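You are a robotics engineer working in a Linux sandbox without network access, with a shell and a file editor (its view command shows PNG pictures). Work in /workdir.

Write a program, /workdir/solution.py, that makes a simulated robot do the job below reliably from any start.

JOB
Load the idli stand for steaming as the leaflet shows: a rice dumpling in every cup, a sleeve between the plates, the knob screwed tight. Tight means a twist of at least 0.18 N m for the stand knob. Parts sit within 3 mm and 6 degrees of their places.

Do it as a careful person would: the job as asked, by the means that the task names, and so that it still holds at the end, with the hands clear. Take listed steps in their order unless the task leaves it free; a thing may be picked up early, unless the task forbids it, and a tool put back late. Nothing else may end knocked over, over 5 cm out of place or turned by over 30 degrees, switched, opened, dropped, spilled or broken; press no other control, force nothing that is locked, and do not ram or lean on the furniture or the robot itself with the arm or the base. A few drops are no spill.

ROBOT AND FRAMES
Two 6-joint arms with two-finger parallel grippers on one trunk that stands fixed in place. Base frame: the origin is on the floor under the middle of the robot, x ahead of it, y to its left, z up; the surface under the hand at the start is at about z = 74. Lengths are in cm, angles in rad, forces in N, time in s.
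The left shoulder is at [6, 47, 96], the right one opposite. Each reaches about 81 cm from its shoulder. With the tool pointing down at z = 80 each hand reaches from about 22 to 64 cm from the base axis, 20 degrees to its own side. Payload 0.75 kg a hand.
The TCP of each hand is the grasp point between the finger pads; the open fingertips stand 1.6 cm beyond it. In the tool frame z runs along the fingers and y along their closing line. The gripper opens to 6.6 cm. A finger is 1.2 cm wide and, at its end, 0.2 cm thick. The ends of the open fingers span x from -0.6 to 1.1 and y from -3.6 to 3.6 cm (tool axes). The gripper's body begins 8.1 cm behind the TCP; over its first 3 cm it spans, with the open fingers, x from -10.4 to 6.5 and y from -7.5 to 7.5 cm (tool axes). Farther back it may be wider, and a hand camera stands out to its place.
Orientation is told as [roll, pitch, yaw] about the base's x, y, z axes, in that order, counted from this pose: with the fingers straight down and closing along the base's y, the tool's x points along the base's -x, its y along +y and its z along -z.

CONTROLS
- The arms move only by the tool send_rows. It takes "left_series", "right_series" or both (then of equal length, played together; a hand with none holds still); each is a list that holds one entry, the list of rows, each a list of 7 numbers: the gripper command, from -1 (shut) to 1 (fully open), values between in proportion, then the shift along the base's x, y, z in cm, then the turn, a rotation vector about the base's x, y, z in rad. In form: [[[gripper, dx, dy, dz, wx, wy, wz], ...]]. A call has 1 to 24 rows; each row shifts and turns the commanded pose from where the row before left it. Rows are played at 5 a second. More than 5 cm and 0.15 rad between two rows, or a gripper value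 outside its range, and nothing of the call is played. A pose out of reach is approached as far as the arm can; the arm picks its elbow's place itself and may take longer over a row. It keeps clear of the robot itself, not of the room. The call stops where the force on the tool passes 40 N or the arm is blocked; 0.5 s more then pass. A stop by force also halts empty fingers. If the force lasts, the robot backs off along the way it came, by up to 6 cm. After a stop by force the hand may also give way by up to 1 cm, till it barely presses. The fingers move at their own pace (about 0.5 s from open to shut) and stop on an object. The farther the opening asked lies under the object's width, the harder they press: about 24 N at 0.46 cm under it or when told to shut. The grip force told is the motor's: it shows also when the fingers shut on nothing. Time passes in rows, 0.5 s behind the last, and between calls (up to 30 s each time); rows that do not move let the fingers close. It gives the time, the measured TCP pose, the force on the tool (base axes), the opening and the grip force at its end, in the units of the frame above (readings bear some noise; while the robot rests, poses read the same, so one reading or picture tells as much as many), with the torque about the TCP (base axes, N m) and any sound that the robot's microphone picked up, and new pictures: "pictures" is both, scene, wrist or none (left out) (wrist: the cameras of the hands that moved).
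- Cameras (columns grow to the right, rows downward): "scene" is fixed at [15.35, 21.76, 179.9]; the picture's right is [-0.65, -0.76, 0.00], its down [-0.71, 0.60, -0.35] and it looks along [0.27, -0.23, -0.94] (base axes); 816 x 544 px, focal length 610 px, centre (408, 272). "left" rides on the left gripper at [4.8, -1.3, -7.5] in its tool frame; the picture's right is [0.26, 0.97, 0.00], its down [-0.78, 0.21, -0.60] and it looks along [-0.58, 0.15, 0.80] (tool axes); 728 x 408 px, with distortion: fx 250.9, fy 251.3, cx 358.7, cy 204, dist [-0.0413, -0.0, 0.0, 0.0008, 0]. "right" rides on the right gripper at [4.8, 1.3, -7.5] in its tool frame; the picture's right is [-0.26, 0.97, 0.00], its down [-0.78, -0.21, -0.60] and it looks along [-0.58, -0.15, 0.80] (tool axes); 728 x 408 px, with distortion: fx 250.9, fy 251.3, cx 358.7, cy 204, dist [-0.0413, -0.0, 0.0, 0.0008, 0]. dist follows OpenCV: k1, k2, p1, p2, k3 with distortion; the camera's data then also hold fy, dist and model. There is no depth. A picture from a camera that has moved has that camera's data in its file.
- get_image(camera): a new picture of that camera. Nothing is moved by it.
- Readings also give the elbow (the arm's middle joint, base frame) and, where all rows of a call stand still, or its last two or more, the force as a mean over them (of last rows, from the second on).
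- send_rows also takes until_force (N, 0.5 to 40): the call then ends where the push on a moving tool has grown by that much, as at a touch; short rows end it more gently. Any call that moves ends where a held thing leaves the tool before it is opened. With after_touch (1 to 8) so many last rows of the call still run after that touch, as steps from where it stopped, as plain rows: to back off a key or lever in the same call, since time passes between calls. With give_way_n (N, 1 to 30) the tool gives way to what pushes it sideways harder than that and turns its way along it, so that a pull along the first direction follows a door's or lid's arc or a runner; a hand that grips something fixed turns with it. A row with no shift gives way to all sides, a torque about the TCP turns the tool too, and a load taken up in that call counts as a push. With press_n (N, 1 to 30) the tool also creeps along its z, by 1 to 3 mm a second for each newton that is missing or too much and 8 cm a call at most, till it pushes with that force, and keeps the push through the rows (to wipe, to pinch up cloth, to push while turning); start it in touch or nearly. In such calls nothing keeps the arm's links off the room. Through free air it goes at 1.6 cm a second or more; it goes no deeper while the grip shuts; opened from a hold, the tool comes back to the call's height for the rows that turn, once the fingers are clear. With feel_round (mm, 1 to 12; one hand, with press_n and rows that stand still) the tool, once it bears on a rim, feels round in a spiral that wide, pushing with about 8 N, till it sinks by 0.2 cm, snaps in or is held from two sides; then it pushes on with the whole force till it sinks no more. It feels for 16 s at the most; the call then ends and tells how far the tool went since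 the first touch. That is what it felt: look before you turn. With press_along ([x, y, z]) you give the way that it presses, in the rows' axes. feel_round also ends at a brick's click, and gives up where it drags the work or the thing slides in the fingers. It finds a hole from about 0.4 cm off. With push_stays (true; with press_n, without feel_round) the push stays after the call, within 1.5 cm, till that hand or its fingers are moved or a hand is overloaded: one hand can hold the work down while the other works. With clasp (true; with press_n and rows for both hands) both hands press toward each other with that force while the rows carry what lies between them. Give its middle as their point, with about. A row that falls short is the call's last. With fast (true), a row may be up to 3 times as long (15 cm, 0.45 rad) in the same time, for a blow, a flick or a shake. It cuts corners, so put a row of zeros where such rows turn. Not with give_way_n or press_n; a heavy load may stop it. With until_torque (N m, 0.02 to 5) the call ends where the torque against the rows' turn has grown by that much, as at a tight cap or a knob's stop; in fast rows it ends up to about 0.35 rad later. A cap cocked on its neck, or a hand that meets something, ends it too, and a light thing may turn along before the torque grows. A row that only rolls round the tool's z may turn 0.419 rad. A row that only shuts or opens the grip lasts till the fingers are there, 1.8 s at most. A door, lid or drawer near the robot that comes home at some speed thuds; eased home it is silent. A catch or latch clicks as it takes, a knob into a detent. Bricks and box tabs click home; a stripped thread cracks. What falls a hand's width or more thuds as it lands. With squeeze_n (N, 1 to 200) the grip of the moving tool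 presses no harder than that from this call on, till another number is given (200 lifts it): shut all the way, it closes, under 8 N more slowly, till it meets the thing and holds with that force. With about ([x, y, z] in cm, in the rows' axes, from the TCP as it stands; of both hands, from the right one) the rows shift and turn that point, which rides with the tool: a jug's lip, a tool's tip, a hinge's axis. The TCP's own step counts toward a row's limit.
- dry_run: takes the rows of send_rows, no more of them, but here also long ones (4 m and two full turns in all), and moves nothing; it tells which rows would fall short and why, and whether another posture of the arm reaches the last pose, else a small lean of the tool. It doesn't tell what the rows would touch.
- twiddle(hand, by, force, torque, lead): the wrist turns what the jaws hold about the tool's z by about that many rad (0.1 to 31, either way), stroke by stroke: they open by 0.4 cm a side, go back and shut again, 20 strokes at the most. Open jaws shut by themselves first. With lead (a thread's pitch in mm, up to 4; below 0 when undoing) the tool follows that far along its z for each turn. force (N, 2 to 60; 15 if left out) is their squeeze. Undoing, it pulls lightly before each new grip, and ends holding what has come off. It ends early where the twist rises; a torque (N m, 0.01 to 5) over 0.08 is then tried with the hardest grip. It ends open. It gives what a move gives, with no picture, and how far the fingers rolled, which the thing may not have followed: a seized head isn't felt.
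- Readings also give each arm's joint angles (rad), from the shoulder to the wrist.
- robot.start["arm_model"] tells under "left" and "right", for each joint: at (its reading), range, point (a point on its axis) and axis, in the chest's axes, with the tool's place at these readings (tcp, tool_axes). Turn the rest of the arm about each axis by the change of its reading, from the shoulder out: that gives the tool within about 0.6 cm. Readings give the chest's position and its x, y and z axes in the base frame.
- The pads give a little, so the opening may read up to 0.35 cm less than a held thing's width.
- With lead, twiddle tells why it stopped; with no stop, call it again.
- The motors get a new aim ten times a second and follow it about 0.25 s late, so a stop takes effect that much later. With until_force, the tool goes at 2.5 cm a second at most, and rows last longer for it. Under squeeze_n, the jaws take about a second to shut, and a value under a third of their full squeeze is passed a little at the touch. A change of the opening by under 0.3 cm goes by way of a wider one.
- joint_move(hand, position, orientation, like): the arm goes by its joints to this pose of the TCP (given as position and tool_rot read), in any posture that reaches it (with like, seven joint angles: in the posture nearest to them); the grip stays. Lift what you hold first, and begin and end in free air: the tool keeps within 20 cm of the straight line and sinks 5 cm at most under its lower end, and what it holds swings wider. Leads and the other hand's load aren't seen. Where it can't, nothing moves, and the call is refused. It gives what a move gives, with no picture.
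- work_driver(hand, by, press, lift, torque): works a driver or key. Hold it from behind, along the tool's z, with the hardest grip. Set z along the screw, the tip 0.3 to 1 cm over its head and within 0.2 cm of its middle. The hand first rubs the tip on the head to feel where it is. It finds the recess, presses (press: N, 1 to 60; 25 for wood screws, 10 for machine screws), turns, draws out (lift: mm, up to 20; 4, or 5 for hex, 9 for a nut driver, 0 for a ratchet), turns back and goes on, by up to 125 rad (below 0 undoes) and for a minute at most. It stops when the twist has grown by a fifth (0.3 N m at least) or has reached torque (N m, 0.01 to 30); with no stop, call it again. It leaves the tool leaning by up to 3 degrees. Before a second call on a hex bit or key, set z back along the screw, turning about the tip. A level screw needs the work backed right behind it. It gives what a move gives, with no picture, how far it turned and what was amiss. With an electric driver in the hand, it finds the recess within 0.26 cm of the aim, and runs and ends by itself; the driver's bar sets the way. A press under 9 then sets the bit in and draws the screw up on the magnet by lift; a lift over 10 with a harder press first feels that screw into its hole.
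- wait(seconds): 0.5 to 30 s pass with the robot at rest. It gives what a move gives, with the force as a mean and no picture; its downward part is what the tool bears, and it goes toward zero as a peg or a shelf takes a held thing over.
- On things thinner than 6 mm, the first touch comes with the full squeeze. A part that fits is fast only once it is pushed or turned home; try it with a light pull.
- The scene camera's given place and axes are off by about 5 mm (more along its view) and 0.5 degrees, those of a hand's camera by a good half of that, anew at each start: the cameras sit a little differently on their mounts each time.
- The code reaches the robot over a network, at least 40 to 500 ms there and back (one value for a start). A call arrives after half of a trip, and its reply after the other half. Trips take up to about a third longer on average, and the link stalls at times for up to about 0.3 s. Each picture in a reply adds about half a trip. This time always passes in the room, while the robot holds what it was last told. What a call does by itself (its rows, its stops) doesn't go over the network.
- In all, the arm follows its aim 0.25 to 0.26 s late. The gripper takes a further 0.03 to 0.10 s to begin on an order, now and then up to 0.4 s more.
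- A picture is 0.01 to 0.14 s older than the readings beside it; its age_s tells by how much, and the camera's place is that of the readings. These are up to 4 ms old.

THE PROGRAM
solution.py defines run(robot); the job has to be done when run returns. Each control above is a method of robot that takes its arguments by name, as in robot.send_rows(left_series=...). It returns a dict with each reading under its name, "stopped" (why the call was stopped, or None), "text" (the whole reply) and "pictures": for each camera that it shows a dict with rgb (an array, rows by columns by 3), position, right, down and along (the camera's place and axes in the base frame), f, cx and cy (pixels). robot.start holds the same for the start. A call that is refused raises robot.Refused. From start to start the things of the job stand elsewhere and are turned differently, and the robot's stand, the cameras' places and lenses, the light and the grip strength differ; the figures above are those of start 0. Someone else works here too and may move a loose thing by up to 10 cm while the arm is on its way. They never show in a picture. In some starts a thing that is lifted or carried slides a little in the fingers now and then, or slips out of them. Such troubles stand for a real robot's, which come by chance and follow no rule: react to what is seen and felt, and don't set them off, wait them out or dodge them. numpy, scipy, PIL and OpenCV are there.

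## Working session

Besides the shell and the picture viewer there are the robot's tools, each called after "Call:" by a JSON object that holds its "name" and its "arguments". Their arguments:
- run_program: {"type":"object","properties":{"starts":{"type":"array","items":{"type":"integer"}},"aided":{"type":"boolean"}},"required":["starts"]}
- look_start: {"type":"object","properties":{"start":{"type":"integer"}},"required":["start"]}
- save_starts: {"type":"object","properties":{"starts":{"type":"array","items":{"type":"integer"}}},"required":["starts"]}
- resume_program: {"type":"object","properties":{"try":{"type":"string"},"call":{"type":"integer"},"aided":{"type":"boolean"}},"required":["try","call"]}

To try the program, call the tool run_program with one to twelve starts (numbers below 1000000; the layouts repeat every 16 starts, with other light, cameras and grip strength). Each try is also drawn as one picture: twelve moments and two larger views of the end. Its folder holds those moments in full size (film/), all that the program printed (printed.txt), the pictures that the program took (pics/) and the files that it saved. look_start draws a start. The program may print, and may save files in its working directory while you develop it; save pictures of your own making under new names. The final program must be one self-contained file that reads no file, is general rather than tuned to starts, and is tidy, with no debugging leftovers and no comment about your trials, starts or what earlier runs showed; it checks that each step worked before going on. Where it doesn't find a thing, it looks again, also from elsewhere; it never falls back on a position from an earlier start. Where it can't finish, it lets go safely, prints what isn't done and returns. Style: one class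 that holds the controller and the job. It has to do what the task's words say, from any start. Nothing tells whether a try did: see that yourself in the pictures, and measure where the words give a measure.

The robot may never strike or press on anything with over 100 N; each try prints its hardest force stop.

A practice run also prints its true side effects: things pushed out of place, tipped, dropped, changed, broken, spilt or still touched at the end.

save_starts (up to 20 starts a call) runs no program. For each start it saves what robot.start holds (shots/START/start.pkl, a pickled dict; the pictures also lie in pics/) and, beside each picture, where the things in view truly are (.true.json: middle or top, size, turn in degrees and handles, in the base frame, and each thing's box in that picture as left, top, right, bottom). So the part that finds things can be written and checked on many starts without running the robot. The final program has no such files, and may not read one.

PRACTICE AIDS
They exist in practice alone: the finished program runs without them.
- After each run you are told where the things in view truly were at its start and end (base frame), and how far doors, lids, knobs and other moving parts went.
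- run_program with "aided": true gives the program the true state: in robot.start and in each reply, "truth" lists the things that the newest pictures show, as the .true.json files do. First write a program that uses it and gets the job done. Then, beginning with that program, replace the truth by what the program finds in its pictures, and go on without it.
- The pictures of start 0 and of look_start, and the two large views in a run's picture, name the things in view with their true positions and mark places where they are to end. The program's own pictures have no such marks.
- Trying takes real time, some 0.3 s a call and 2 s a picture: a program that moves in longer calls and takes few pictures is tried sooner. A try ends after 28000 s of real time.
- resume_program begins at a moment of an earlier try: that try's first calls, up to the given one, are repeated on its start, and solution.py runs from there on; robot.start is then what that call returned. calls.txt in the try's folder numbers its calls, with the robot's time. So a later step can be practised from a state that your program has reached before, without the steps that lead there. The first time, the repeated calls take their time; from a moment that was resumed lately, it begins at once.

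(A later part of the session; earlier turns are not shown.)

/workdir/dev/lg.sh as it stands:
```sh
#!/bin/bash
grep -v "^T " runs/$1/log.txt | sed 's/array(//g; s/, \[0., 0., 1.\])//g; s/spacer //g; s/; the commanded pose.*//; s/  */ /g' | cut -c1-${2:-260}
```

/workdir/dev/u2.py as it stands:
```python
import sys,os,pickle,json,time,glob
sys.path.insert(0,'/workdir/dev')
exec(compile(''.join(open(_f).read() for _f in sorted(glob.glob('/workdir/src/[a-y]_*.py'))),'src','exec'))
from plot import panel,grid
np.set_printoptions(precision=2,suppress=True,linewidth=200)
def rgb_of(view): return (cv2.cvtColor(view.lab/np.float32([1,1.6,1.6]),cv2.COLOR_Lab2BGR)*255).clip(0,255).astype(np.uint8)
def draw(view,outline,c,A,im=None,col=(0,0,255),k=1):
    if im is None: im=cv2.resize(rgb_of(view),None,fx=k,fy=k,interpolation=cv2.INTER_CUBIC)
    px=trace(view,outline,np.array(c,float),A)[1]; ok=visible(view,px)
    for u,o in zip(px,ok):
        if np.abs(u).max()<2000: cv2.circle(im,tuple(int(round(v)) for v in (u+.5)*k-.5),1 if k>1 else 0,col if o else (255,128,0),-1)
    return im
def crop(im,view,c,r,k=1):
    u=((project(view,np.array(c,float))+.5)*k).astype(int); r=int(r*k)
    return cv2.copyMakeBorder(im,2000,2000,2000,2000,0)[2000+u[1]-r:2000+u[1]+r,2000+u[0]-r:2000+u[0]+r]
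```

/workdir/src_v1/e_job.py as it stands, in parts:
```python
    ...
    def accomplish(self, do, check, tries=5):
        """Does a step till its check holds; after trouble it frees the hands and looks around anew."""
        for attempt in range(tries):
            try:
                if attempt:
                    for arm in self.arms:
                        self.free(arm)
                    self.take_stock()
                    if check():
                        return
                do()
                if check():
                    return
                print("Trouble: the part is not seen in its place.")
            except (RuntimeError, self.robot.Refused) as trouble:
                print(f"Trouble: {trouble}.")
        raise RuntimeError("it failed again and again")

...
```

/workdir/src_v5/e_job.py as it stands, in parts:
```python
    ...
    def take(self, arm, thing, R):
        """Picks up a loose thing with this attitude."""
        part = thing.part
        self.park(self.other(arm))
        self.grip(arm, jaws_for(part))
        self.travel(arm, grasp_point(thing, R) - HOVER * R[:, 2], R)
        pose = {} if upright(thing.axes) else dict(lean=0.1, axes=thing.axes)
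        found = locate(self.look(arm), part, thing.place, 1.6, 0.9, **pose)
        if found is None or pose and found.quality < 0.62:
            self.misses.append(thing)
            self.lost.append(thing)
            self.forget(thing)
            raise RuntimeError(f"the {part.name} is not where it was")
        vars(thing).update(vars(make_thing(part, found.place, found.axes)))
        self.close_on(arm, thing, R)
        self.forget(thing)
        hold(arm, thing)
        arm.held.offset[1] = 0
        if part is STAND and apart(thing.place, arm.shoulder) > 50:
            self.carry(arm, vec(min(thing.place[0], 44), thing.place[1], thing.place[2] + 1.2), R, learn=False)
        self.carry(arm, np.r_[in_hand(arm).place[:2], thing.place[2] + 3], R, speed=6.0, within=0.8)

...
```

```bash
cd /workdir; sed -n 283,311p src/e_job.py; cat dev/dbg.py; cat dev/show.py; cat dev/cen.py; cat dev/ed.py; ls runs/026_start35 | head -50
```

```text
    def stagger_error(self):
        """How far the upper plate is turned from sitting staggered on those below."""
        *below, plate = self.on_stand(PLATE)
        return wrap(bearing(plate.axes[:, 0]) - self.wanted_yaw(below), TAU / 4) if below else 0.0

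    def update_stand(self, found):
        """Notes the stand's place and turn from a sighting of its upper plate."""
        plates = self.on_stand(PLATE)
        plate = plates[-1]
        as_one = apart(found.place, plate.place) > 0.8 or len(plates) == self.settled
        self.shift_stand(found.place)
        turn = rz(wrap(bearing(found.axes[:, 0]) - bearing(plate.axes[:, 0]), TAU / 4))
        for t in self.stack if as_one else self.upper_load() + [plate]:
            t.place, t.axes = plate.place + turn @ (t.place - plate.place), turn @ t.axes

    def measure_plate(self, view, reach):
        """Finds the upper plate in a picture and notes its turn and the stand's place; None if unseen."""
        plate = self.on_stand(PLATE)[-1]
        hands = [in_hand(arm) for arm in self.arms if arm.held]
        view = hide(view, [hull for t in self.upper_load() + hands for hull in hulls_of(t)])
        tries = (locate(view, PLATE, plate.place, reach, 0.5, 0.01, axes) for axes in (plate.axes, None))
        found = max((f for f in tries if f and abs(f.place[2] - plate.place[2]) < 1),
                    key=lambda f: f.quality, default=None)
        if found:
            self.update_stand(found)
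        return found

    def trace_stand(self, view):


import pickle, traceback, time, os, zlib, base64
np.set_printoptions(precision=2,suppress=True,linewidth=200)
import builtins
def print(*a,**k):
    with open('log.txt','a') as f: builtins.print(*a,file=f,**k)
    if a and str(a[0]).startswith(('Trouble','END','Not done','Done')): builtins.print('#%d'%SPY[0].n,*a,**k)
class Spy:
    def __init__(s,robot,n=0): s.r=robot; s.start=robot.start; s.Refused=robot.Refused; s.truth=robot.start.get('truth'); s.n=n; s.t=0; s.last=robot.start; s.tt={}
    def __getattr__(s,name):
        def f(**k):
            if s.t>CAP[0]: raise TimeoutError('cap')
            o=getattr(s.r,name)(**k); s.n+=1; s.t=o.get('time',s.t)
            if 'left_position' in o: s.last=o
            if 'truth' in o: s.truth=o['truth']
            extra=[l for l in o['text'].split('\n') if not l.startswith(('time','left_','right_','chest','taken','left joints allow','right joints allow','truth','stops so far'))]
            if o.get('stopped') or extra: print('  #%d %s'%(s.n,name),o.get('stopped'),extra)
            for t in s.truth or []:
                c=t['centre']
                if t['name'] in('idli plate','idli stand') and apart(c,SITE)<2.5 and c[2]<87.6:
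                    key=(t['name'],round(c[2])); old=s.tt.get(key)
                    if old and (abs(wrap(t['yaw']-old[2],360))>=2 or apart(c,old)>=0.2): print('   SHIFT #%d'%s.n,key,old,'->',(*c[:2],t['yaw']),[f.name for f in traceback.extract_stack() if f.name not in('f','send','call','play','follow','move','run')][-3:]); old=None
                    if not old: s.tt[key]=(*c[:2],t['yaw'])
            if o.get('stopped') and 'left the tool' in o['stopped']: print('   SLIP',s.t,o['left_position'],o['right_position'])
            if TRACE[0] and name!='get_image':
                a,w=TRACE[0]; print('      #%d t=%.1f'%(s.n,s.t),o[a+'_position'],'w',o[a+'_grip_width'],o[a+'_finger_force'],'F',o[a+'_ft_force'],[(*t['centre'],t['yaw'],t['tilt']) for t in s.truth or [] if any(x in t['name'] for x in w) and apart(t['centre'],o[a+'_position'])<7])
            return o
        return f
CAP=[1350]; TRACE=[None]; SPY=[None]; VIEWS={}; FITS=[]; VERBOSE=[True]
def tr(job,name,near=None): return [(*t['centre'],t['yaw'],t['tilt']) for t in job.robot.truth or [] if name in t['name'] and (near is None or apart(t['centre'],near)<9)]
_mv=make_view
def make_view(picture,position,axes):
    v=_mv(picture,position,axes); v.n=SPY[0].n if SPY[0] else 0
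    VIEWS[v.n]=(dict({k:picture[k] for k in picture if k!='rgb'},png=cv2.imencode('.png',picture['rgb'])[1]),position,axes); return v
def _log(view,name,guess,f,extra=()):
    FITS.append((view.n,name,guess,f and (f.place,f.axes,f.quality,f.seen),np.packbits(view.hidden),extra))
    if VERBOSE[0]: print('    #%d %s'%(view.n,name),guess,f and ('d',(f.place-guess).round(2).tolist(),'q %.2f seen %.2f'%(f.quality,f.seen),np.degrees(rotvec(f.axes)).round(1).tolist()))
_loc=locate
def locate(view,part,guess,*a,**k):
    f=_loc(view,part,guess,*a,**k); _log(view,part.name,guess.copy(),f,(a,k)); return f
_rod=locate_rod
def locate_rod(view,foot,low):
    f=_rod(view,foot,low)
    if f: f.axes,f.seen=EYE,0
    _log(view,'rod',foot+ROD_TOP*UP,f,low); return f
def _wrap(name,show):
    g=getattr(IdliLoader,name)
    def f(self,*a,**k):
        r=g(self,*a,**k)
        if VERBOSE[0]: show(self,r,*a,**k)
        return r
    setattr(IdliLoader,name,f)
def _mvshow(s,r,arm,p,R,**k):
    if k.get('speed',8)<=5 and VERBOSE[0]>1: print('    #%d move'%s.robot.n,arm.name[0],p,'err',arm.p-p,np.degrees(rotvec(arm.R@R.T)).round(1),'F',s.robot.last[arm.name+'_ft_force'],'w',arm.width)
_wrap('move',_mvshow)
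def _off(s,arm):
    st=tr(s,'idli stand'); return [vec(*t[:2])-st[0][:2] for t in tr(s,arm.held.part.name,SITE) if t[2]>90 and st and t[2]<97 and (arm.held.part is not PLATE or t[2]>91)]
_pd=IdliLoader.push_down
def push_down(s,arm,R,top,depths):
    c=s.carry; log=[]
    def carry(arm,place,R,**k):
        c(arm,place,R,**k); log.append('%.1f:%s%s'%(place[2]-top[2],(in_hand(arm).place-place).round(2),_off(s,arm) if len(log)<2 else ''))
    s.carry=carry
    try: r=_pd(s,arm,R,top,depths)
    finally: del s.carry; print('   PUSH #%d'%s.robot.n,arm.held and arm.held.part.name,*log)
    print('   PUSHED',r); return r
IdliLoader.push_down=push_down
_wrap('roll',lambda s,r,arm,a,**k:print('   roll #%d %.2f'%(s.robot.n,arm.q[5]),arm.p,'M',s.robot.last['right_torque'][2],'F',s.robot.last['right_ft_force'],r,tr(s,'knob'),tr(s,'idli stand')))
_wrap('take',lambda s,r,arm,t,R:print('   took t=%.1f'%s.robot.t,t.part.name,t.place,'yaw %.0f tilt %.0f'%(np.degrees(bearing(R[:,2])),np.degrees(math.acos(-R[2,2]))),'w',arm.width,tr(s,t.part.name,t.place)))
_wrap('search',lambda s,r,spot,fallen=0:print('   searched #%d t=%.0f'%(s.robot.n,s.robot.t),spot,fallen,[(t.part.name,t.place,t.axes[:,2]) for t in s.loose if t.part in (SLEEVE,KNOB) or s.on_plate(t)],'missing',[s.missing(p) for p in PARTS.values()]))
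_wrap('set_aside',lambda s,r,arm:print('   set aside #%d'%s.robot.n,s.loose[-1].part.name,s.loose[-1].place,tr(s,s.loose[-1].part.name,s.loose[-1].place)))
PARTS={p.name:p for p in (STAND,PLATE,DUMPLING,SLEEVE,KNOB)}
def _enc(t): return t and dict(vars(t),part=t.part.name)
def _dec(t): return t and Record(**dict(t,part=PARTS[t['part']]))
def state(x):
    return pickle.dumps(dict(n=x.robot.n,arms=[dict(vars(a),held=_enc(a.held)) for a in x.arms],scene_error=x.scene_error,tight=x.tight,settled=x.settled,touch_ups=x.touch_ups,ready=x.ready,**{k:[_enc(t) for t in getattr(x,k)] for k in ('loose','stack','misses','lost')}))
def restore(robot,blob):
    d=pickle.loads(blob); x=object.__new__(IdliLoader); x.robot=SPY[0]=Spy(robot,d['n']); x.scene_error=d['scene_error']; x.tight=d.get('tight',False); x.settled=d.get('settled',0); x.touch_ups=d.get('touch_ups',0); x.ready=d.get('ready',True); x.clock=robot.start['time']; x.last_places={}
    x.arms=x.left,x.right=tuple(Record(**dict(a,held=_dec(a['held']))) for a in d['arms'])
    for k in ('loose','stack','misses','lost'): setattr(x,k,[_dec(t) for t in d.get(k,[])])
    return x
def mark(x,label):
    print('== #%d t=%.0f %s'%(x.robot.n,x.robot.t,label)); open('state_%d.pkl'%x.robot.n,'wb').write(state(x))
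def dump(): pickle.dump((VIEWS,FITS),open('fits.pkl','wb'))

def tall(x): return [(t['name'].split()[-1][:5],*t['centre'],t['yaw'],t['tilt']) for t in x.robot.truth or [] if apart(t['centre'],SITE)<9]
def _step(name):
    g=getattr(IdliLoader,name)
    def f(self):
        mark(self,name)
        try: g(self)
        finally: print('T',tall(self))
    f.__name__=name; setattr(IdliLoader,name,f)
for _n in 'bring_stand add_plate add_dumpling centre_dumpling turn_plate add_sleeve add_knob tighten recover'.split():
    if hasattr(IdliLoader,_n): _step(_n)
import sys; sys.path.insert(0,'/workdir/dev')
from u2 import *
import u2
PARTS={p.name:p for p in (STAND,PLATE,DUMPLING,SLEEVE,KNOB)}
def load(run):
    V,F=pickle.load(open(f'/workdir/runs/{run}/fits.pkl','rb')); return V,F
def view_of(V,n,hidden=None):
    pic,pos,ax=V[n]; pic=dict(pic,rgb=cv2.imdecode(pic['png'],1)); v=make_view(pic,pos,ax)
    if hidden is not None: v.hidden=np.unpackbits(hidden)[:v.hidden.size].reshape(v.hidden.shape)
    return v
def overlay(V,F,n,k=1,r=None):
    fs=[f for f in F if f[0]==n]; v=view_of(V,n); im=cv2.resize(rgb_of(v),None,fx=k,fy=k,interpolation=cv2.INTER_CUBIC); im=(255*(im/255.)**.8).astype(np.uint8); c=None
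    for _,name,guess,f,hid,extra in fs:
        v=view_of(V,n,hid)
        ol=(lambda eye:flanks(ROD_RADIUS,extra-ROD_TOP+.3,-.1,40,eye)) if name=='rod' else PARTS[name].outline
        if f: draw(v,ol,f[0],f[1],im,k=k)
        else: draw(v,ol,guess,EYE,im,col=(0,255,0),k=k)
        c=(f[0] if f else guess)+(0 if name=='rod' else 1)*UP
    if r and c is not None: im=crop(im,v,c,r,k).copy()
    cv2.putText(im,str(n),(4,18),0,.6,(0,255,255),2); return im
if __name__=='__main__':
    V,F=load(sys.argv[1]); ns=[int(a) for a in sys.argv[2].split(',')]; k=float(sys.argv[3]) if len(sys.argv)>3 else 1; r=int(sys.argv[4]) if len(sys.argv)>4 else None
    ims=[overlay(V,F,n,k,r) for n in ns]; h=max(i.shape[0] for i in ims); w=max(i.shape[1] for i in ims)
    ims=[cv2.copyMakeBorder(i,0,h-i.shape[0],0,w-i.shape[1],0) for i in ims]
    cv2.imwrite('/workdir/dev/a.png',grid(ims,max(1,min(len(ims),1650//w))))
import sys,glob,re,numpy as np,math
def offs(T):
    P=[t for t in T if t[0]=='plate']; out={}
    for d in T:
        if d[0]!='dumpl': continue
        p=[p for p in P if abs(d[3]-p[3]-.3)<.6]
        if not p: continue
        p=p[0]; rel=np.array(d[1:3])-p[1:3]
        cs=[4.5*np.array([math.cos(a),math.sin(a)]) for a in np.radians(p[4]-45+90*np.arange(4))]
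        k=int(np.argmin([np.linalg.norm(rel-c) for c in cs])); e=rel-cs[k]; u=cs[k]/4.5
        out[(round(p[3]),k)]=(e,e@u,e@[-u[1],u[0]],d[5],round(math.degrees(math.atan2(u[1],u[0]))))
    return out
for run in sorted(glob.glob('runs/%s_*'%sys.argv[1])):
    first={}; last={}
    for l in open(run+'/log.txt'):
        if l.startswith('T ['):
            o=offs(eval(l[2:]))
            for k,v in o.items(): first.setdefault(k,v); last[k]=v
    print(run[5:],' '.join('%d/%d:%+.2f,%+.2f%s'%(k[0],v[4],v[1],v[2],'' if np.linalg.norm(last[k][0])<.27 else '(%.2f!)'%np.linalg.norm(last[k][0])) for k,v in sorted(first.items())), 'tilt',max([v[3] for v in last.values()]+[0]))
def sub(f,a,b,new):
    s=open(f).read(); i=s.index(a); j=s.index(b,i) if b else len(s); open(f,'w').write(s[:i]+new+s[j:])
def rep(f,a,b):
    s=open(f).read(); assert a in s,a; open(f,'w').write(s.replace(a,b))
A,B,C,D,J='src/a_base.py','src/b_find.py','src/c_arm.py','src/d_ctl.py','src/e_job.py'
calls.txt
film
film.png
fits.pkl
log.txt
pics
printed.txt
solution.py
state_1018.pkl
state_1035.pkl
state_1054.pkl
state_1071.pkl
state_111.pkl
state_1126.pkl
state_114.pkl
state_123.pkl
state_142.pkl
state_159.pkl
state_176.pkl
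state_190.pkl
state_225.pkl
state_257.pkl
state_274.pkl
state_28.pkl
state_288.pkl
state_304.pkl
state_322.pkl
state_346.pkl
state_397.pkl
state_413.pkl
state_429.pkl
state_443.pkl
state_461.pkl
state_504.pkl
state_59.pkl
state_635.pkl
state_643.pkl
state_662.pkl
state_672.pkl
state_688.pkl
state_697.pkl
state_716.pkl
state_728.pkl
state_745.pkl
state_758.pkl
state_777.pkl
state_789.pkl
state_806.pkl
state_841.pkl
state_858.pkl
```

```bash
cd /workdir; sed -n 262,283p src/e_job.py; for s in 32 33 34 35 36 37 38 39 44 45 46 47; do echo "--- $s"; grep -E "^(==|Trouble|Not done|Done|END)" runs/026_start$s/log.txt | sed 's/^== #//; s/add_dumpling/D/; s/add_plate/PLATE/; s/add_sleeve/SLV/; s/centre_dumpling/CEN/; s/recover/rec/; s/Trouble: the /!/; s/ t=[0-9]*//; s/is not where it was/nw/' | tr '\n' '|' ; echo; done
```

```text
                      key=lambda cup: -apart(cup, self.right.shoulder))

    def upper_load(self):
        """The parts that are on the upper plate."""
        return [t for t in self.stack if t.place[2] > self.on_stand(PLATE)[-1].place[2]]

    def empty_cups(self):
        return [cup for cup in self.cups() if all(apart(cup, t.place) > 2.5 for t in self.upper_load())]

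    def off_centre(self):
        """The dumplings on the upper plate that lie too far from the middles of their cups."""
        limit = 0.22 if self.touch_ups < 8 else 0.35
        return [t for t in self.upper_load()
                if t.part is DUMPLING and min(apart(t.place, cup) for cup in self.cups()) > limit]

    def wanted_yaw(self, below):
        """The turn of a plate: the lowest has no cup behind the rod for the right hand, the others are staggered."""
        if not below:
            return bearing(self.stand.place - self.right.shoulder) + TAU / 8
        yaws = [bearing(t.axes[:, 0]) + (len(below) - k) * TAU / 8 for k, t in enumerate(below)]
        return yaws[0] + np.mean([wrap(yaw - yaws[0], TAU / 4) for yaw in yaws])

--- 32
28 bring_stand|58 PLATE|90 D|107 D|127 D|142 D|157 CEN|!dumpling nw.|160 rec|169 CEN|!dumpling nw.|172 rec|181 CEN|!dumpling nw.|184 rec|193 CEN|!dumpling nw.|196 rec|205 CEN|!dumpling nw.|208 rec|217 CEN|234 CEN|!dumpling nw.|237 rec|246 CEN|!dumpling nw.|249 rec|258 SLV|296 PLATE|330 D|347 D|363 D|382 D|!dumpling nw.|385 rec|394 D|412 CEN|428 CEN|444 SLV|482 PLATE|509 D|!right arm was stopped.|517 rec|527 D|541 D|558 D|576 D|592 add_knob|628 tighten|Done: the stand is loaded and its knob is tight.|765 end|
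--- 33
28 bring_stand|57 PLATE|92 D|111 D|129 D|145 D|164 SLV|200 PLATE|243 D|!dumpling nw.|246 rec|255 D|271 D|287 D|306 D|326 CEN|343 CEN|356 SLV|388 PLATE|415 D|430 D|447 D|464 D|481 add_knob|527 tighten|659 CEN|Done: the stand is loaded and its knob is tight.|680 end|
--- 34
28 bring_stand|59 PLATE|92 D|111 D|130 D|146 D|163 CEN|181 CEN|200 SLV|236 PLATE|266 D|283 D|296 D|311 D|332 CEN|350 CEN|365 CEN|381 CEN|397 SLV|425 PLATE|!plate nw.|429 rec|438 PLATE|466 D|482 D|498 D|517 D|534 CEN|553 CEN|571 add_knob|609 tighten|753 CEN|!stand nw.|761 rec|780 D|!stand nw.|792 rec|811 D|!stand nw.|822 rec|841 D|!dumpling is out of the hands' reach.|850 rec|860 D|!dumpling is out of the hands' reach.|869 rec|879 D|!dumpling is out of the hands' reach.|888 rec|898 D|!dumpling nw.|911 rec|930 D|!dumpling was not gripped well.|981 rec|992 D|Done: the stand is loaded and its knob is tight.|1136 end|
--- 35
28 bring_stand|59 PLATE|92 D|111 D|!dumpling nw.|114 rec|123 D|142 D|159 D|176 CEN|190 SLV|225 PLATE|257 D|274 D|288 D|304 D|322 SLV|346 PLATE|397 D|413 D|429 D|443 D|461 add_knob|504 tighten|635 CEN|!stand nw.|643 rec|662 D|!stand nw.|672 rec|688 D|!stand nw.|697 rec|716 D|!stand nw.|728 rec|745 D|!dumpling nw.|758 rec|777 D|!dumpling nw.|789 rec|806 D|!dumpling nw.|841 rec|858 D|!dumpling nw.|921 rec|940 D|!dumpling nw.|982 rec|999 D|!dumpling nw.|1018 rec|1035 D|!dumpling nw.|1054 rec|1071 D|!dumpling nw.|Not done: dumplings still to be put on: 1.|1126 end|
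--- 36
28 bring_stand|58 PLATE|92 D|108 D|126 D|141 D|156 SLV|190 PLATE|252 D|266 D|281 D|!dumpling nw.|284 rec|300 D|315 D|332 SLV|355 PLATE|382 D|!right arm was stopped.|391 rec|401 D|418 D|436 D|450 D|465 add_knob|503 tighten|636 CEN|!stand nw.|644 rec|663 D|!stand nw.|682 rec|702 D|!stand nw.|715 rec|734 D|!stand nw.|755 rec|774 D|!stand nw.|785 rec|804 D|!stand nw.|815 rec|834 D|!stand nw.|846 rec|865 D|!stand nw.|876 rec|895 D|!stand nw.|907 rec|926 D|!stand nw.|937 rec|956 D|!right arm was stopped.|968 rec|Not done: dumplings still to be put on: 1.|992 end|
--- 37
28 bring_stand|56 PLATE|87 D|105 D|125 D|138 D|156 CEN|175 CEN|!dumpling nw.|178 rec|187 CEN|!dumpling nw.|190 rec|199 CEN|215 CEN|!dumpling nw.|218 rec|227 CEN|246 CEN|!dumpling nw.|249 rec|258 CEN|!dumpling nw.|261 rec|270 SLV|309 PLATE|341 D|356 D|373 D|389 D|406 SLV|!sleeve nw.|418 rec|434 SLV|!sleeve is out of the hands' reach.|434 rec|442 SLV|!sleeve is out of the hands' reach.|442 rec|450 SLV|!sleeve is out of the hands' reach.|450 rec|460 SLV|!sleeve is out of the hands' reach.|460 rec|468 SLV|!sleeve is out of the hands' reach.|468 rec|476 SLV|!sleeve is out of the hands' reach.|476 rec|484 SLV|!sleeve is out of the hands' reach.|484 rec|492 SLV|!sleeve is out of the hands' reach.|492 rec|500 SLV|!sleeve is out of the hands' reach.|500 rec|508 SLV|!sleeve is out of the hands' reach.|508 rec|516 SLV|!sleeve is out of the hands' reach.|516 rec|Not done: plates still to be put on: 1; dumplings still to be put on: 4; sleeves still to be put on: 1; knobs still to be put on: 1; the knob is not screwed tight.|529 end|
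--- 38
28 bring_stand|56 PLATE|102 D|!dumpling nw.|105 rec|121 D|!dumpling nw.|124 rec|140 D|157 D|175 D|191 D|207 CEN|225 SLV|255 PLATE|288 D|304 D|317 D|!dumpling nw.|320 rec|336 D|352 D|369 SLV|!right arm was stopped.|386 rec|!right arm was stopped.|392 rec|!right arm was stopped.|398 rec|!right arm was stopped.|404 rec|!right arm was stopped.|410 rec|!right arm was stopped.|416 rec|!right arm was stopped.|422 rec|!right arm was stopped.|428 rec|!right arm was stopped.|434 rec|!right arm was stopped.|440 rec|!right arm was stopped.|446 rec|!right arm was stopped.|452 rec|!right arm was stopped.|458 rec|!right arm was stopped.|464 rec|!right arm was stopped.|470 rec|!right arm was stopped.|476 rec|!right arm was stopped.|482 rec|!right arm was stopped.|488 rec|!right arm was stopped.|494 rec|!right arm was stopped.|500 rec|!right arm was stopped.|506 rec|!right arm was stopped.|512 rec|!right arm was stopped.|518 rec|!right arm was stopped.|!right arm was stopped.|!right arm was stopped.|!right arm was stopped.|Not done: plates still to be put on: 1; dumplings still to be put on: 4; sleeves still to be put on: 1; knobs still to be put on: 1; the knob is not screwed tight.|538 end|
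--- 39
28 bring_stand|55 PLATE|87 D|106 D|125 D|143 D|!stand nw.|154 rec|170 D|!stand nw.|179 rec|197 D|211 CEN|!dumpling nw.|214 rec|223 CEN|!dumpling nw.|226 rec|235 CEN|253 SLV|289 PLATE|321 D|334 D|351 D|367 D|381 SLV|405 PLATE|434 D|449 D|463 D|479 D|!right arm was stopped.|487 rec|497 D|516 CEN|534 add_knob|574 tighten|Done: the stand is loaded and its knob is tight.|708 end|
--- 44
28 bring_stand|!stand slipped out of the fingers.|37 rec|43 bring_stand|69 PLATE|100 D|118 D|135 D|151 D|166 CEN|!dumpling nw.|169 rec|178 CEN|!dumpling nw.|181 rec|190 CEN|!dumpling nw.|193 rec|202 CEN|218 CEN|235 CEN|251 SLV|!stand nw.|289 rec|306 CEN|321 SLV|351 PLATE|382 D|398 D|414 D|430 D|447 CEN|464 SLV|500 PLATE|531 D|547 D|566 D|582 D|599 add_knob|!right arm was stopped.|626 rec|643 add_knob|659 tighten|Done: the stand is loaded and its knob is tight.|797 end|
--- 45
28 bring_stand|56 PLATE|90 D|109 D|125 D|146 D|163 SLV|198 PLATE|233 D|251 D|267 D|!dumpling nw.|270 rec|281 D|299 D|316 SLV|347 PLATE|377 D|396 D|!right arm was stopped.|404 rec|421 D|438 D|454 D|474 CEN|490 CEN|506 CEN|522 add_knob|564 tighten|693 CEN|!stand nw.|701 rec|718 D|!dumpling nw.|731 rec|740 D|!dumpling nw.|743 rec|759 D|!stand nw.|777 rec|793 D|!stand nw.|803 rec|819 D|!dumpling nw.|822 rec|838 D|!dumpling nw.|842 rec|859 D|!dumpling nw.|894 rec|911 D|!dumpling nw.|969 rec|986 D|!dumpling is out of the hands' reach.|1040 rec|1048 D|!dumpling nw.|1083 rec|1100 D|!dumpling is out of the hands' reach.|Not done: dumplings still to be put on: 1; a dumpling lies off the middle of its cup.|1144 end|
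--- 46
28 bring_stand|56 PLATE|90 D|111 D|130 D|151 D|169 CEN|186 CEN|202 CEN|218 SLV|253 PLATE|286 D|303 D|318 D|336 D|353 SLV|386 PLATE|413 D|!right arm was stopped.|421 rec|431 D|450 D|463 D|479 D|499 add_knob|536 tighten|Done: the stand is loaded and its knob is tight.|670 end|
--- 47
28 bring_stand|55 PLATE|89 D|106 D|126 D|143 D|!dumpling was not gripped well.|152 rec|161 D|!right arm was stopped.|172 rec|182 D|200 CEN|!dumpling nw.|203 rec|212 CEN|229 CEN|!right arm was stopped.|237 rec|254 CEN|!dumpling nw.|257 rec|268 CEN|!dumpling nw.|272 rec|281 CEN|297 SLV|336 PLATE|397 D|414 D|430 D|449 D|!right arm was stopped.|460 rec|470 D|484 CEN|502 CEN|519 SLV|542 PLATE|602 D|617 D|635 D|651 D|!right arm was stopped.|659 rec|669 D|688 add_knob|730 tighten|Trouble: a knob is not seen in its place.|874 rec|886 CEN|909 add_knob|!right arm was stopped.|1001 rec|!right arm was stopped.|1007 rec|!stand nw.|1021 rec|!stand nw.|1033 rec|!stand nw.|1045 rec|!stand nw.|1057 rec|!stand nw.|1069 rec|!stand nw.|1081 rec|!stand nw.|1093 rec|!stand nw.|1105 rec|!stand nw.|1117 rec|!stand nw.|1129 rec|!stand nw.|1141 rec|!stand nw.|1153 rec|!stand nw.|1165 rec|!stand nw.|1177 rec|!stand nw.|1189 rec|!stand nw.|1201 rec|!stand nw.|1213 rec|!stand nw.|1225 rec|!stand nw.|Not done: knobs still to be put on: 1; the knob is not screwed tight.|1242 end|
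```

```bash
cd /workdir; python3 dev/cen.py 026; dev/lg.sh 026_start32 200 | sed -n '/== #142/,/== #258/p' | head -90; grep "^T " runs/026_start32/log.txt | sed -n '6p;17p'
```

```text
026_start32 77/106:-0.30,+0.15(0.33!) 77/-164:-0.19,-0.20(0.27!) 77/-74:-0.04,-0.03 82/63:+0.33,-0.01 82/153:-0.03,-0.19 82/-117:-0.16,-0.15 82/-27:-0.08,+0.35 87/18:+0.02,+0.00 87/107:+0.06,-0.14 87/-163:-0.13,-0.08 87/-73:-0.07,+0.11 tilt 0
026_start33 77/107:+0.09,-0.04 77/-163:-0.01,-0.01 77/-73:-0.04,-0.11 82/62:+0.11,-0.15 82/152:-0.20,-0.21 82/-118:+0.02,+0.02 82/-28:+0.15,-0.02 87/17:+0.09,-0.04(0.40!) 87/107:+0.09,-0.04 87/-163:+0.09,-0.04 87/-73:-0.10,+0.02 tilt 0
026_start34 77/16:-0.04,-0.03 77/106:-0.19,-0.20 77/-168:-0.01,-0.03 77/-82:-0.16,-0.00 82/59:+0.22,-0.08(0.29!) 82/149:-0.09,-0.15 82/-121:-0.11,+0.07 82/-31:+0.06,+0.17 87/14:+0.16,+0.08 87/104:+0.11,-0.12 87/-166:+0.01,-0.09 87/-76:+0.04,+0.00 tilt 0
026_start35 77/16:+0.09,+0.04 77/-74:-0.04,-0.03 82/61:+0.11,-0.07 82/151:-0.11,-0.08 82/-119:-0.16,+0.01 82/-29:+0.02,+0.10 87/16:+0.02,+0.16 87/106:+0.06,-0.06 87/-164:-0.06,-0.13 87/-74:-0.04,-0.03 tilt 0
026_start36 77/106:+0.03,-0.16 77/-164:+0.02,+0.16 77/-74:+0.12,+0.13 82/61:+0.07,-0.21 82/151:-0.20,-0.13 82/-119:+0.02,+0.10 82/-29:+0.07,+0.02 87/16:+0.03,-0.16 87/106:-0.13,-0.00 87/-164:-0.01,+0.06 87/-74:+0.09,+0.04 tilt 0
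026_start37 77/106:+0.10,-0.28 77/-164:-0.21,-0.29(0.36!) 77/-74:+0.03,-0.16 82/61:+0.07,+0.02 82/151:-0.01,-0.26 82/-119:+0.07,+0.02 82/-29:+0.15,+0.06 tilt 0
026_start38 77/16:-0.16,-0.10 77/106:-0.13,-0.00 77/-164:+0.03,-0.16 77/-74:-0.04,-0.03 82/61:-0.07,+0.05 82/151:-0.11,-0.08 82/-119:+0.03,-0.12 82/-29:-0.02,-0.03 tilt 0
026_start39 77/16:+0.09,+0.04 77/-164:+0.13,-0.18 77/-74:-0.20,+0.12(0.28!) 82/61:+0.15,+0.06 82/151:+0.07,+0.02 82/-119:+0.11,-0.07 82/-29:-0.02,-0.03 87/15:+0.09,+0.12 87/105:+0.06,+0.02 87/-165:-0.16,-0.02 87/-75:+0.05,-0.39 tilt 44
026_start44 77/16:-0.01,+0.06 77/-164:-0.13,-0.00 77/-74:-0.48,-0.11 82/61:+0.20,-0.02 82/151:+0.03,-0.12 82/-119:-0.25,-0.04(0.28!) 82/-29:+0.01,+0.33(0.29!) 87/16:+0.21,+0.11 87/106:-0.04,-0.03 87/-164:-0.06,-0.13 87/-74:-0.10,+0.09 tilt 0
026_start45 77/16:+0.06,-0.06 77/106:-0.10,+0.09 77/-164:+0.13,-0.18 77/-74:-0.10,+0.09 82/62:+0.15,-0.02 82/152:-0.07,-0.25 82/-118:-0.16,-0.07 82/-28:-0.07,-0.02 87/17:+0.05,+0.18 87/107:+0.15,+0.15 87/-163:-0.13,-0.08 87/-73:+0.14,+0.46 tilt 99
026_start46 77/106:+0.06,-0.06 77/-164:-0.26,-0.07 77/-74:-0.10,+0.09 82/61:-0.07,+0.05 82/151:-0.02,-0.03 82/-119:+0.11,-0.07 82/-29:-0.02,-0.03 87/16:-0.17,+0.22 87/106:+0.09,+0.04 87/-164:-0.16,-0.10 87/-74:-0.06,-0.13 tilt 0
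026_start47 77/-165:-0.23,+0.10 77/-75:-0.23,+0.10 79/85:+0.02,-0.01 79/175:-0.18,-0.02 79/-95:-0.19,+0.08 82/61:+0.20,-0.02 82/151:-0.01,-0.26(0.34!) 82/-119:-0.25,-0.04(0.30!) 82/-29:-0.03,+0.19 84/130:-0.03,+0.04 84/-140:-0.01,-0.25 84/40:-0.26,+0.23(0.35!) 87/16:+0.06,-0.06 87/106:-0.10,+0.09 87/-164:-0.12,-0.32(0.38!) 87/-74:-0.04,-0.03(0.34!) 89/84:-0.09,+0.16 89/174:-0.09,+0.16 89/-96:-0.05,-0.24 89/-6:-0.27,-0.06(0.28!) tilt 99
== #142 t=273 add_dumpling
 #145 dumpling [ 55.09 -14.63 74.88] ('d', [-0.12, -0.12, 0.19], 'q 0.98 seen 1.00', [-0.0, 0.0, -0.0])
 took t=287.9 dumpling [ 54.97 -14.75 75.07] yaw 33 tilt 12 w 3.56 [(49.1, -15.0, 76.6, 116.0, 0), (50.1, -21.4, 76.6, 166.0, 0), (55.5, -14.7, 79.1, 137.0, 0)]
 #152 dumpling [32.12 -6.45 80.34] ('d', [-0.01, -0.01, -0.05], 'q 0.93 seen 0.65', [-0.1, -0.2, 23.8])
 #152 plate [31.06 -2.06 75.8 ] ('d', [-0.07, -0.09, -0.12], 'q 0.86 seen 0.37', [-0.0, -0.2, 15.7])
 #152 plate [31.06 -2.06 75.8 ] ('d', [-0.07, -0.09, -0.12], 'q 0.86 seen 0.37', [-0.0, -0.2, 15.7])
 #157 plate [30.99 -2.15 75.8 ] ('d', [-0.04, 0.16, -0.2], 'q 0.80 seen 0.65', [0.1, -0.3, 16.0])
 #157 plate [30.99 -2.15 75.8 ] ('d', [-0.04, 0.16, -0.21], 'q 0.80 seen 0.65', [0.1, -0.3, 16.0])
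 #157 dumpling [29.71 2.34 75.84] ('d', [-0.06, -0.35, 0.03], 'q 0.81 seen 1.00', [0.0, -0.0, 0.0])
 #157 dumpling [35.27 -0.75 75.84] ('d', [0.12, 0.19, 0.07], 'q 0.69 seen 1.00', [-0.0, -0.0, 0.0])
 #157 dumpling [26.62 -3.23 75.84] ('d', [0.04, 0.21, 0.08], 'q 0.85 seen 1.00', [-0.0, -0.0, 0.0])
 #157 dumpling [32.19 -6.32 75.84] ('d', [-0.05, -0.02, 0.07], 'q 0.81 seen 1.00', [-0.0, -0.0, 0.0])
== #157 t=302 centre_dumpling
 #160 dumpling [29.68 2.01 76.05] None
Trouble: the dumpling is not where it was.
== #160 t=307 recover
 #169 plate [30.95 -1.99 75.8 ] ('d', [0.16, 0.12, -0.32], 'q 0.76 seen 0.70', [-0.1, 0.0, 15.1])
 #169 plate [30.95 -1.99 75.8 ] ('d', [0.16, 0.12, -0.32], 'q 0.75 seen 0.70', [-0.1, 0.0, 15.1])
 #169 dumpling [29.94 2.47 75.73] ('d', [-0.17, -0.43, 0.04], 'q 0.76 seen 1.00', [0.0, -0.0, 0.0])
 #169 dumpling [35.46 -0.7 75.73] ('d', [0.1, 0.18, 0.06], 'q 0.62 seen 1.00', [-0.0, -0.0, 0.0])
 #169 dumpling [26.77 -3.04 75.73] ('d', [-0.03, 0.05, 0.12], 'q 0.80 seen 1.00', [0.0, -0.0, 0.0])
 #169 dumpling [32.28 -6.22 75.73] ('d', [-0.01, -0.13, 0.06], 'q 0.75 seen 1.00', [0.0, -0.0, 0.0])
== #169 t=323 centre_dumpling
 #172 dumpling [29.81 2.07 76.05] None
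Trouble: the dumpling is not where it was.
== #172 t=328 recover
 #181 plate [31.11 -1.87 75.8 ] ('d', [-0.16, -0.12, -0.22], 'q 0.80 seen 0.66', [0.1, -0.3, 15.9])
 #181 plate [31.11 -1.87 75.8 ] ('d', [-0.16, -0.12, -0.22], 'q 0.80 seen 0.66', [0.1, -0.3, 16.0])
 #181 dumpling [29.72 2.34 75.83] ('d', [-0.06, -0.33, 0.02], 'q 0.83 seen 1.00', [0.0, -0.0, 0.0])
 #181 dumpling [35.28 -0.76 75.83] ('d', [0.1, 0.19, 0.07], 'q 0.71 seen 1.00', [-0.0, -0.0, 0.0])
 #181 dumpling [26.63 -3.23 75.83] ('d', [0.04, 0.22, 0.09], 'q 0.84 seen 1.00', [-0.0, -0.0, 0.0])
 #181 dumpling [32.19 -6.32 75.83] ('d', [-0.07, -0.03, 0.07], 'q 0.77 seen 1.00', [-0.0, -0.0, 0.0])
== #181 t=344 centre_dumpling
 #184 dumpling [29.68 2.02 76.05] None
Trouble: the dumpling is not where it was.
== #184 t=349 recover
 #193 plate [30.95 -1.99 75.8 ] ('d', [-0.01, -0.0, -0.21], 'q 0.77 seen 0.69', [0.2, -0.2, 16.0])
 #193 plate [30.95 -1.99 75.8 ] ('d', [0.13, 0.11, -0.29], 'q 0.74 seen 0.69', [-0.2, 0.1, 15.1])
 #193 dumpling [29.71 2.33 75.84] ('d', [-0.03, -0.33, 0.01], 'q 0.80 seen 1.00', [0.0, -0.0, 0.0])
 #193 dumpling [35.27 -0.75 75.84] ('d', [0.13, 0.2, 0.07], 'q 0.72 seen 1.00', [-0.0, -0.0, 0.0])
 #193 dumpling [26.62 -3.23 75.84] ('d', [0.05, 0.22, 0.08], 'q 0.81 seen 1.00', [-0.0, -0.0, 0.0])
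 #193 dumpling [32.19 -6.32 75.84] ('d', [-0.04, -0.03, 0.05], 'q 0.79 seen 1.00', [-0.0, -0.0, 0.0])
== #193 t=366 centre_dumpling
 #196 dumpling [29.68 2. 76.05] None
Trouble: the dumpling is not where it was.
== #196 t=371 recover
 #205 plate [30.95 -1.99 75.8 ] ('d', [-0.01, 0.01, -0.24], 'q 0.79 seen 0.70', [0.2, -0.3, 16.0])
 #205 plate [30.95 -1.99 75.8 ] ('d', [-0.01, 0.01, -0.24], 'q 0.79 seen 0.70', [0.2, -0.3, 16.0])
 #205 dumpling [29.7 2.34 75.81] ('d', [-0.02, -0.34, 0.01], 'q 0.77 seen 1.00', [0.0, -0.0, 0.0])
 #205 dumpling [35.26 -0.75 75.81] ('d', [0.14, 0.2, 0.07], 'q 0.69 seen 1.00', [-0.0, -0.0, 0.0])
 #205 dumpling [26.61 -3.23 75.81] ('d', [0.05, 0.22, 0.08], 'q 0.85 seen 1.00', [-0.0, -0.0, 0.0])
 #205 dumpling [32.18 -6.31 75.81] ('d', [-0.03, -0.02, 0.06], 'q 0.79 seen 1.00', [-0.0, -0.0, 0.0])
== #205 t=387 centre_dumpling
 #208 dumpling [29.68 2.01 76.05] None
Trouble: the dumpling is not where it was.
== #208 t=392 recover
 #217 plate [30.94 -1.99 75.8 ] ('d', [0.03, -0.0, -0.22], 'q 0.79 seen 0.67', [0.3, -0.3, 16.0])
 #217 plate [30.94 -1.99 75.8 ] ('d', [0.03, -0.0, -0.22], 'q 0.79 seen 0.67', [0.3, -0.3, 16.0])
 #217 dumpling [35.29 -0.75 75.83] ('d', [0.13, 0.18, 0.08], 'q 0.68 seen 1.00', [-0.0, -0.0, 0.0])
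 #217 dumpling [29.73 2.34 75.83] ('d', [-0.02, -0.34, 0.02], 'q 0.77 seen 1.00', [0.0, -0.0, 0.0])
 #217 dumpling [32.21 -6.32 75.83] ('d', [-0.03, -0.04, 0.07], 'q 0.77 seen 1.00', [-0.0, -0.0, 0.0])
 #217 dumpling [26.64 -3.23 75.83] ('d', [0.04, 0.22, 0.1], 'q 0.84 seen 1.00', [-0.0, -0.0, 0.0])
== #217 t=408 centre_dumpling
 #221 dumpling [35.52 -0.54 76.05] ('d', [-0.03, -0.06, -0.14], 'q 0.91 seen 1.00', [-0.0, -0.0, -0.0])
 #226 dumpling [35.23 -0.55 78.32] ('d', [0.12, -0.19, 0.07], 'q 0.72 seen 0.75', [0.3, 0.2, -0.3])
 #226 plate [30.97 -1.99 75.8 ] ('d', [0.13, -0.05, -0.15], 'q 0.80 seen 0.35', [-0.1, -0.0, 15.7])
 #226 plate [30.97 -1.99 75.8 ] ('d', [0.13, -0.05, -0.15], 'q 0.80 seen 0.35', [-0.1, -0.0, 15.7])
 #234 plate [31.1 -2.04 75.8 ] ('d', [-0.15, 0.06, -0.23], 'q 0.78 seen 0.65', [0.2, -0.2, 16.0])
 #234 plate [31.1 -2.04 75.8 ] ('d', [-0.15, 0.06, -0.22], 'q 0.78 seen 0.65', [0.2, -0.2, 16.0])
 #234 dumpling [35.27 -0.74 75.82] ('d', [-0.05, 0.06, 0.05], 'q 0.65 seen 1.00', [-0.0, -0.0, 0.0])
 #234 dumpling [29.71 2.34 75.82] ('d', [-0.03, -0.34, 0.02], 'q 0.80 seen 1.00', [0.0, -0.0, 0.0])
 #234 dumpling [32.19 -6.31 75.82] ('d', [-0.04, -0.04, 0.06], 'q 0.78 seen 1.00', [-0.0, -0.0, 0.0])
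 #234 dumpling [26.62 -3.23 75.82] ('d', [0.04, 0.21, 0.08], 'q 0.85 seen 1.00', [-0.0, -0.0, 0.0])
== #234 t=442 centre_dumpling
 #237 dumpling [29.7 2.02 76.05] None
Trouble: the dumpling is not where it was.
== #237 t=446 recover
 #246 plate [30.95 -1.99 75.8 ] ('d', [0.13, 0.11, -0.28], 'q 0.77 seen 0.67', [-0.2, 0.0, 15.2])
 #246 plate [30.95 -1.99 75.8 ] ('d', [0.13, 0.11, -0.28], 'q 0.77 seen 0.67', [-0.2, 0.0, 15.2])
 #246 dumpling [29.9 2.47 75.77] ('d', [-0.18, -0.44, 0.04], 'q 0.77 seen 1.00', [0.0, -0.0, 0.0])
 #246 dumpling [35.42 -0.7 75.77] ('d', [-0.09, 0.06, 0.04], 'q 0.66 seen 1.00', [-0.0, -0.0, 0.0])
 #246 dumpling [26.74 -3.06 75.77] ('d', [-0.03, 0.06, 0.11], 'q 0.85 seen 1.00', [-0.0, -0.0, 0.0])
 #246 dumpling [32.26 -6.22 75.77] ('d', [-0.05, -0.13, 0.07], 'q 0.76 seen 1.00', [0.0, -0.0, 0.0])
== #246 t=463 centre_dumpling
 #249 dumpling [29.75 2.05 76.05] None
Trouble: the dumpling is not where it was.
== #249 t=468 recover
 #258 plate [31.08 -1.88 75.8 ] ('d', [-0.12, -0.09, -0.22], 'q 0.79 seen 0.68', [0.3, -0.3, 16.0])
 #258 plate [31.08 -1.88 75.8 ] ('d', [-0.13, -0.09, -0.22], 'q 0.79 seen 0.68', [0.3, -0.3, 16.0])
 #258 dumpling [35.28 -0.73 75.83] ('d', [-0.04, 0.07, 0.06], 'q 0.66 seen 1.00', [-0.0, -0.0, 0.0])
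T [('stand', 31.5, -2.1, 82.2, 12.0, 0), ('plate', 31.5, -2.1, 77.4, 61.0, 0), ('dumpl', 32.7, -6.4, 77.7, 160.0, 0), ('dumpl', 27.3, -3.1, 77.7, -136.0, 0)]
T [('stand', 31.5, -2.1, 82.2, 12.0, 0), ('plate', 31.5, -2.1, 77.4, 61.0, 0), ('dumpl', 32.7, -6.4, 77.7, 160.0, 0), ('dumpl', 27.3, -3.1, 77.7, -136.0, 0)]
```

```bash
cd /workdir; python3 dev/show.py 026_start32 157,160,152,221 1.1
```

```text
(no output)
```

View /workdir/dev/a.png

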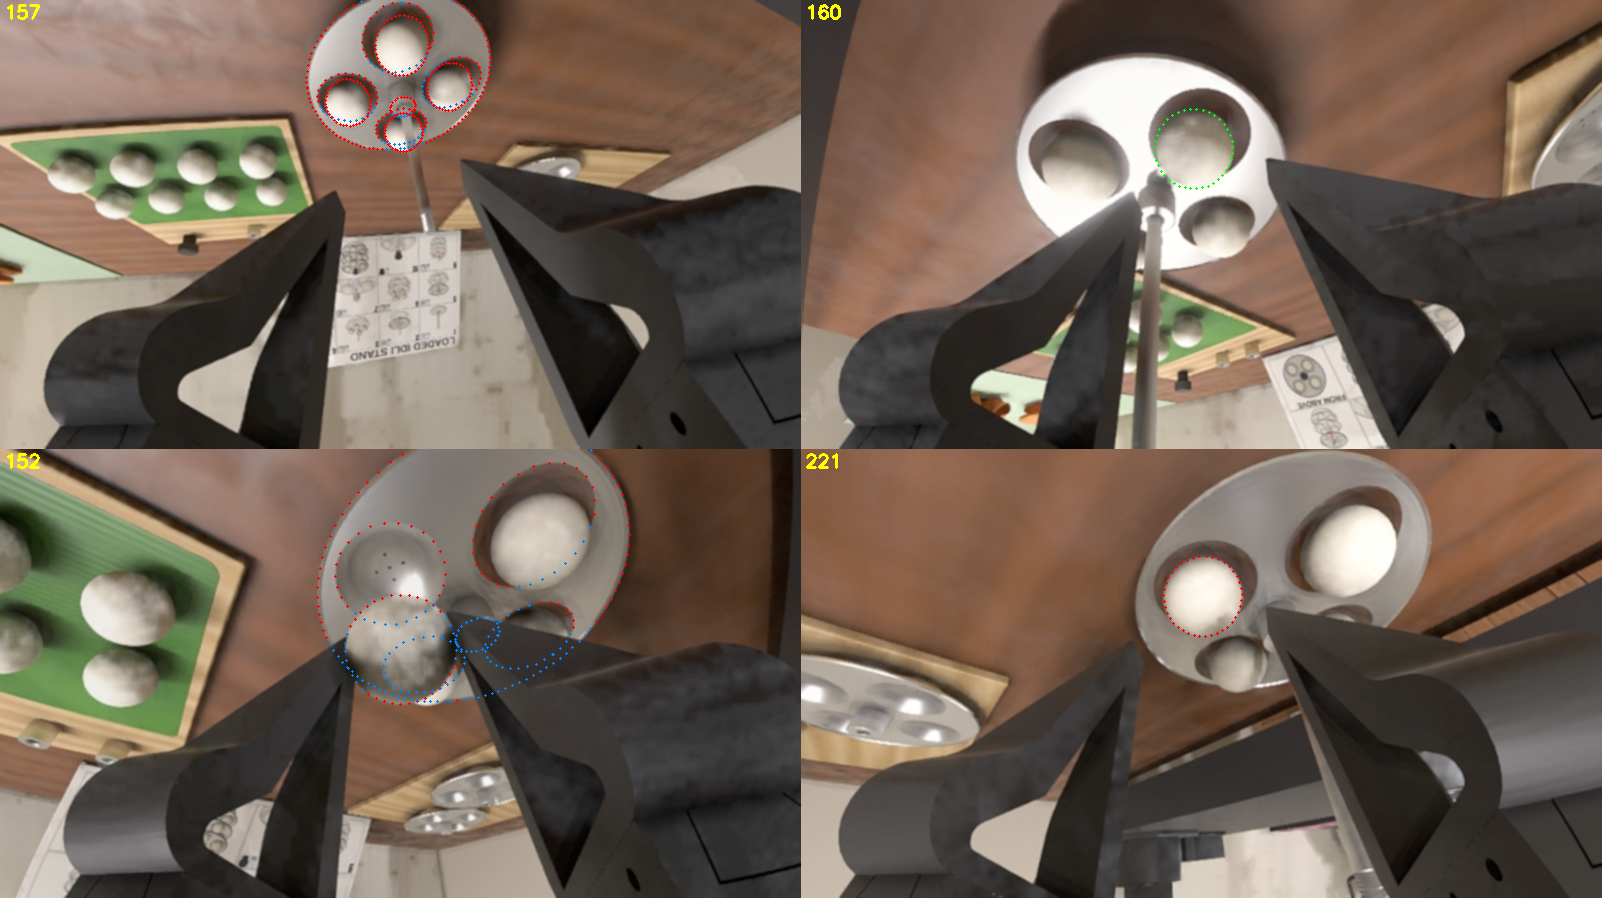

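```bash
cd /workdir; dev/lg.sh 026_start38 330 | sed -n '/== #369/,/== #404/p' | head -60; grep -A400 "== #369" runs/026_start38/log.txt | grep "^T " | head -3; dev/lg.sh 026_start38 330 | tail -22
```

```text
== #369 t=724 add_sleeve
 searched #378 t=742 [41.63 -1.62 74.89] False [('knob', [ 62.88, -20.55, 74.68])), ('sleeve', [30.78, -1.83, 82.19]))] missing [0, 0, 0, 0, 0]
 #381 sleeve [30.78 -1.83 82.19] ('d', [0.0, -0.11, -0.12], 'q 0.72 seen 1.00', [0.0, -0.0, -0.0])
 SHIFT #385 ('idli plate', 85) (30.7, -2.0, 61.0) -> (30.7, -2.1, 106.0) ['put_right', 'take', 'carry']
 took t=756.4 sleeve [30.78 -1.95 82.07] yaw 15 tilt 15 w 2.15 []
 #386 send_rows stopped in row 18 (right hand): the force on the tool passed its limit at 50 N (the readings are from after the stop)
Trouble: the right arm was stopped.
== #386 t=761 recover
 #392 send_rows stopped in row 3 (right hand): the force on the tool passed its limit at 47 N (the readings are from after the stop)
Trouble: the right arm was stopped.
== #392 t=768 recover
 #398 send_rows stopped in row 3 (right hand): the force on the tool passed its limit at 48 N (the readings are from after the stop)
Trouble: the right arm was stopped.
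== #398 t=776 recover
 #404 send_rows stopped in row 3 (right hand): the force on the tool passed its limit at 47 N (the readings are from after the stop)
Trouble: the right arm was stopped.
== #404 t=783 recover
T []
T []
T []
 #500 send_rows stopped in row 3 (right hand): the force on the tool passed its limit at 48 N (the readings are from after the stop)
Trouble: the right arm was stopped.
== #500 t=901 recover
 #506 send_rows stopped in row 3 (right hand): the force on the tool passed its limit at 46 N (the readings are from after the stop)
Trouble: the right arm was stopped.
== #506 t=908 recover
 #512 send_rows stopped in row 3 (right hand): the force on the tool passed its limit at 46 N (the readings are from after the stop)
Trouble: the right arm was stopped.
== #512 t=915 recover
 #518 send_rows stopped in row 3 (right hand): the force on the tool passed its limit at 47 N (the readings are from after the stop)
Trouble: the right arm was stopped.
== #518 t=923 recover
 #524 send_rows stopped in row 3 (right hand): the force on the tool passed its limit at 46 N (the readings are from after the stop)
Trouble: the right arm was stopped.
 #530 send_rows stopped in row 3 (right hand): the force on the tool passed its limit at 47 N (the readings are from after the stop)
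Trouble: the right arm was stopped.
 #534 send_rows stopped in row 3 (right hand): the force on the tool passed its limit at 46 N (the readings are from after the stop)
Trouble: the right arm was stopped.
 #538 send_rows stopped in row 3 (right hand): the force on the tool passed its limit at 48 N (the readings are from after the stop)
Trouble: the right arm was stopped.
Not done: plates still to be put on: 1; dumplings still to be put on: 4; sleeves still to be put on: 1; knobs still to be put on: 1; the knob is not screwed tight.
== #538 t=948 end
```

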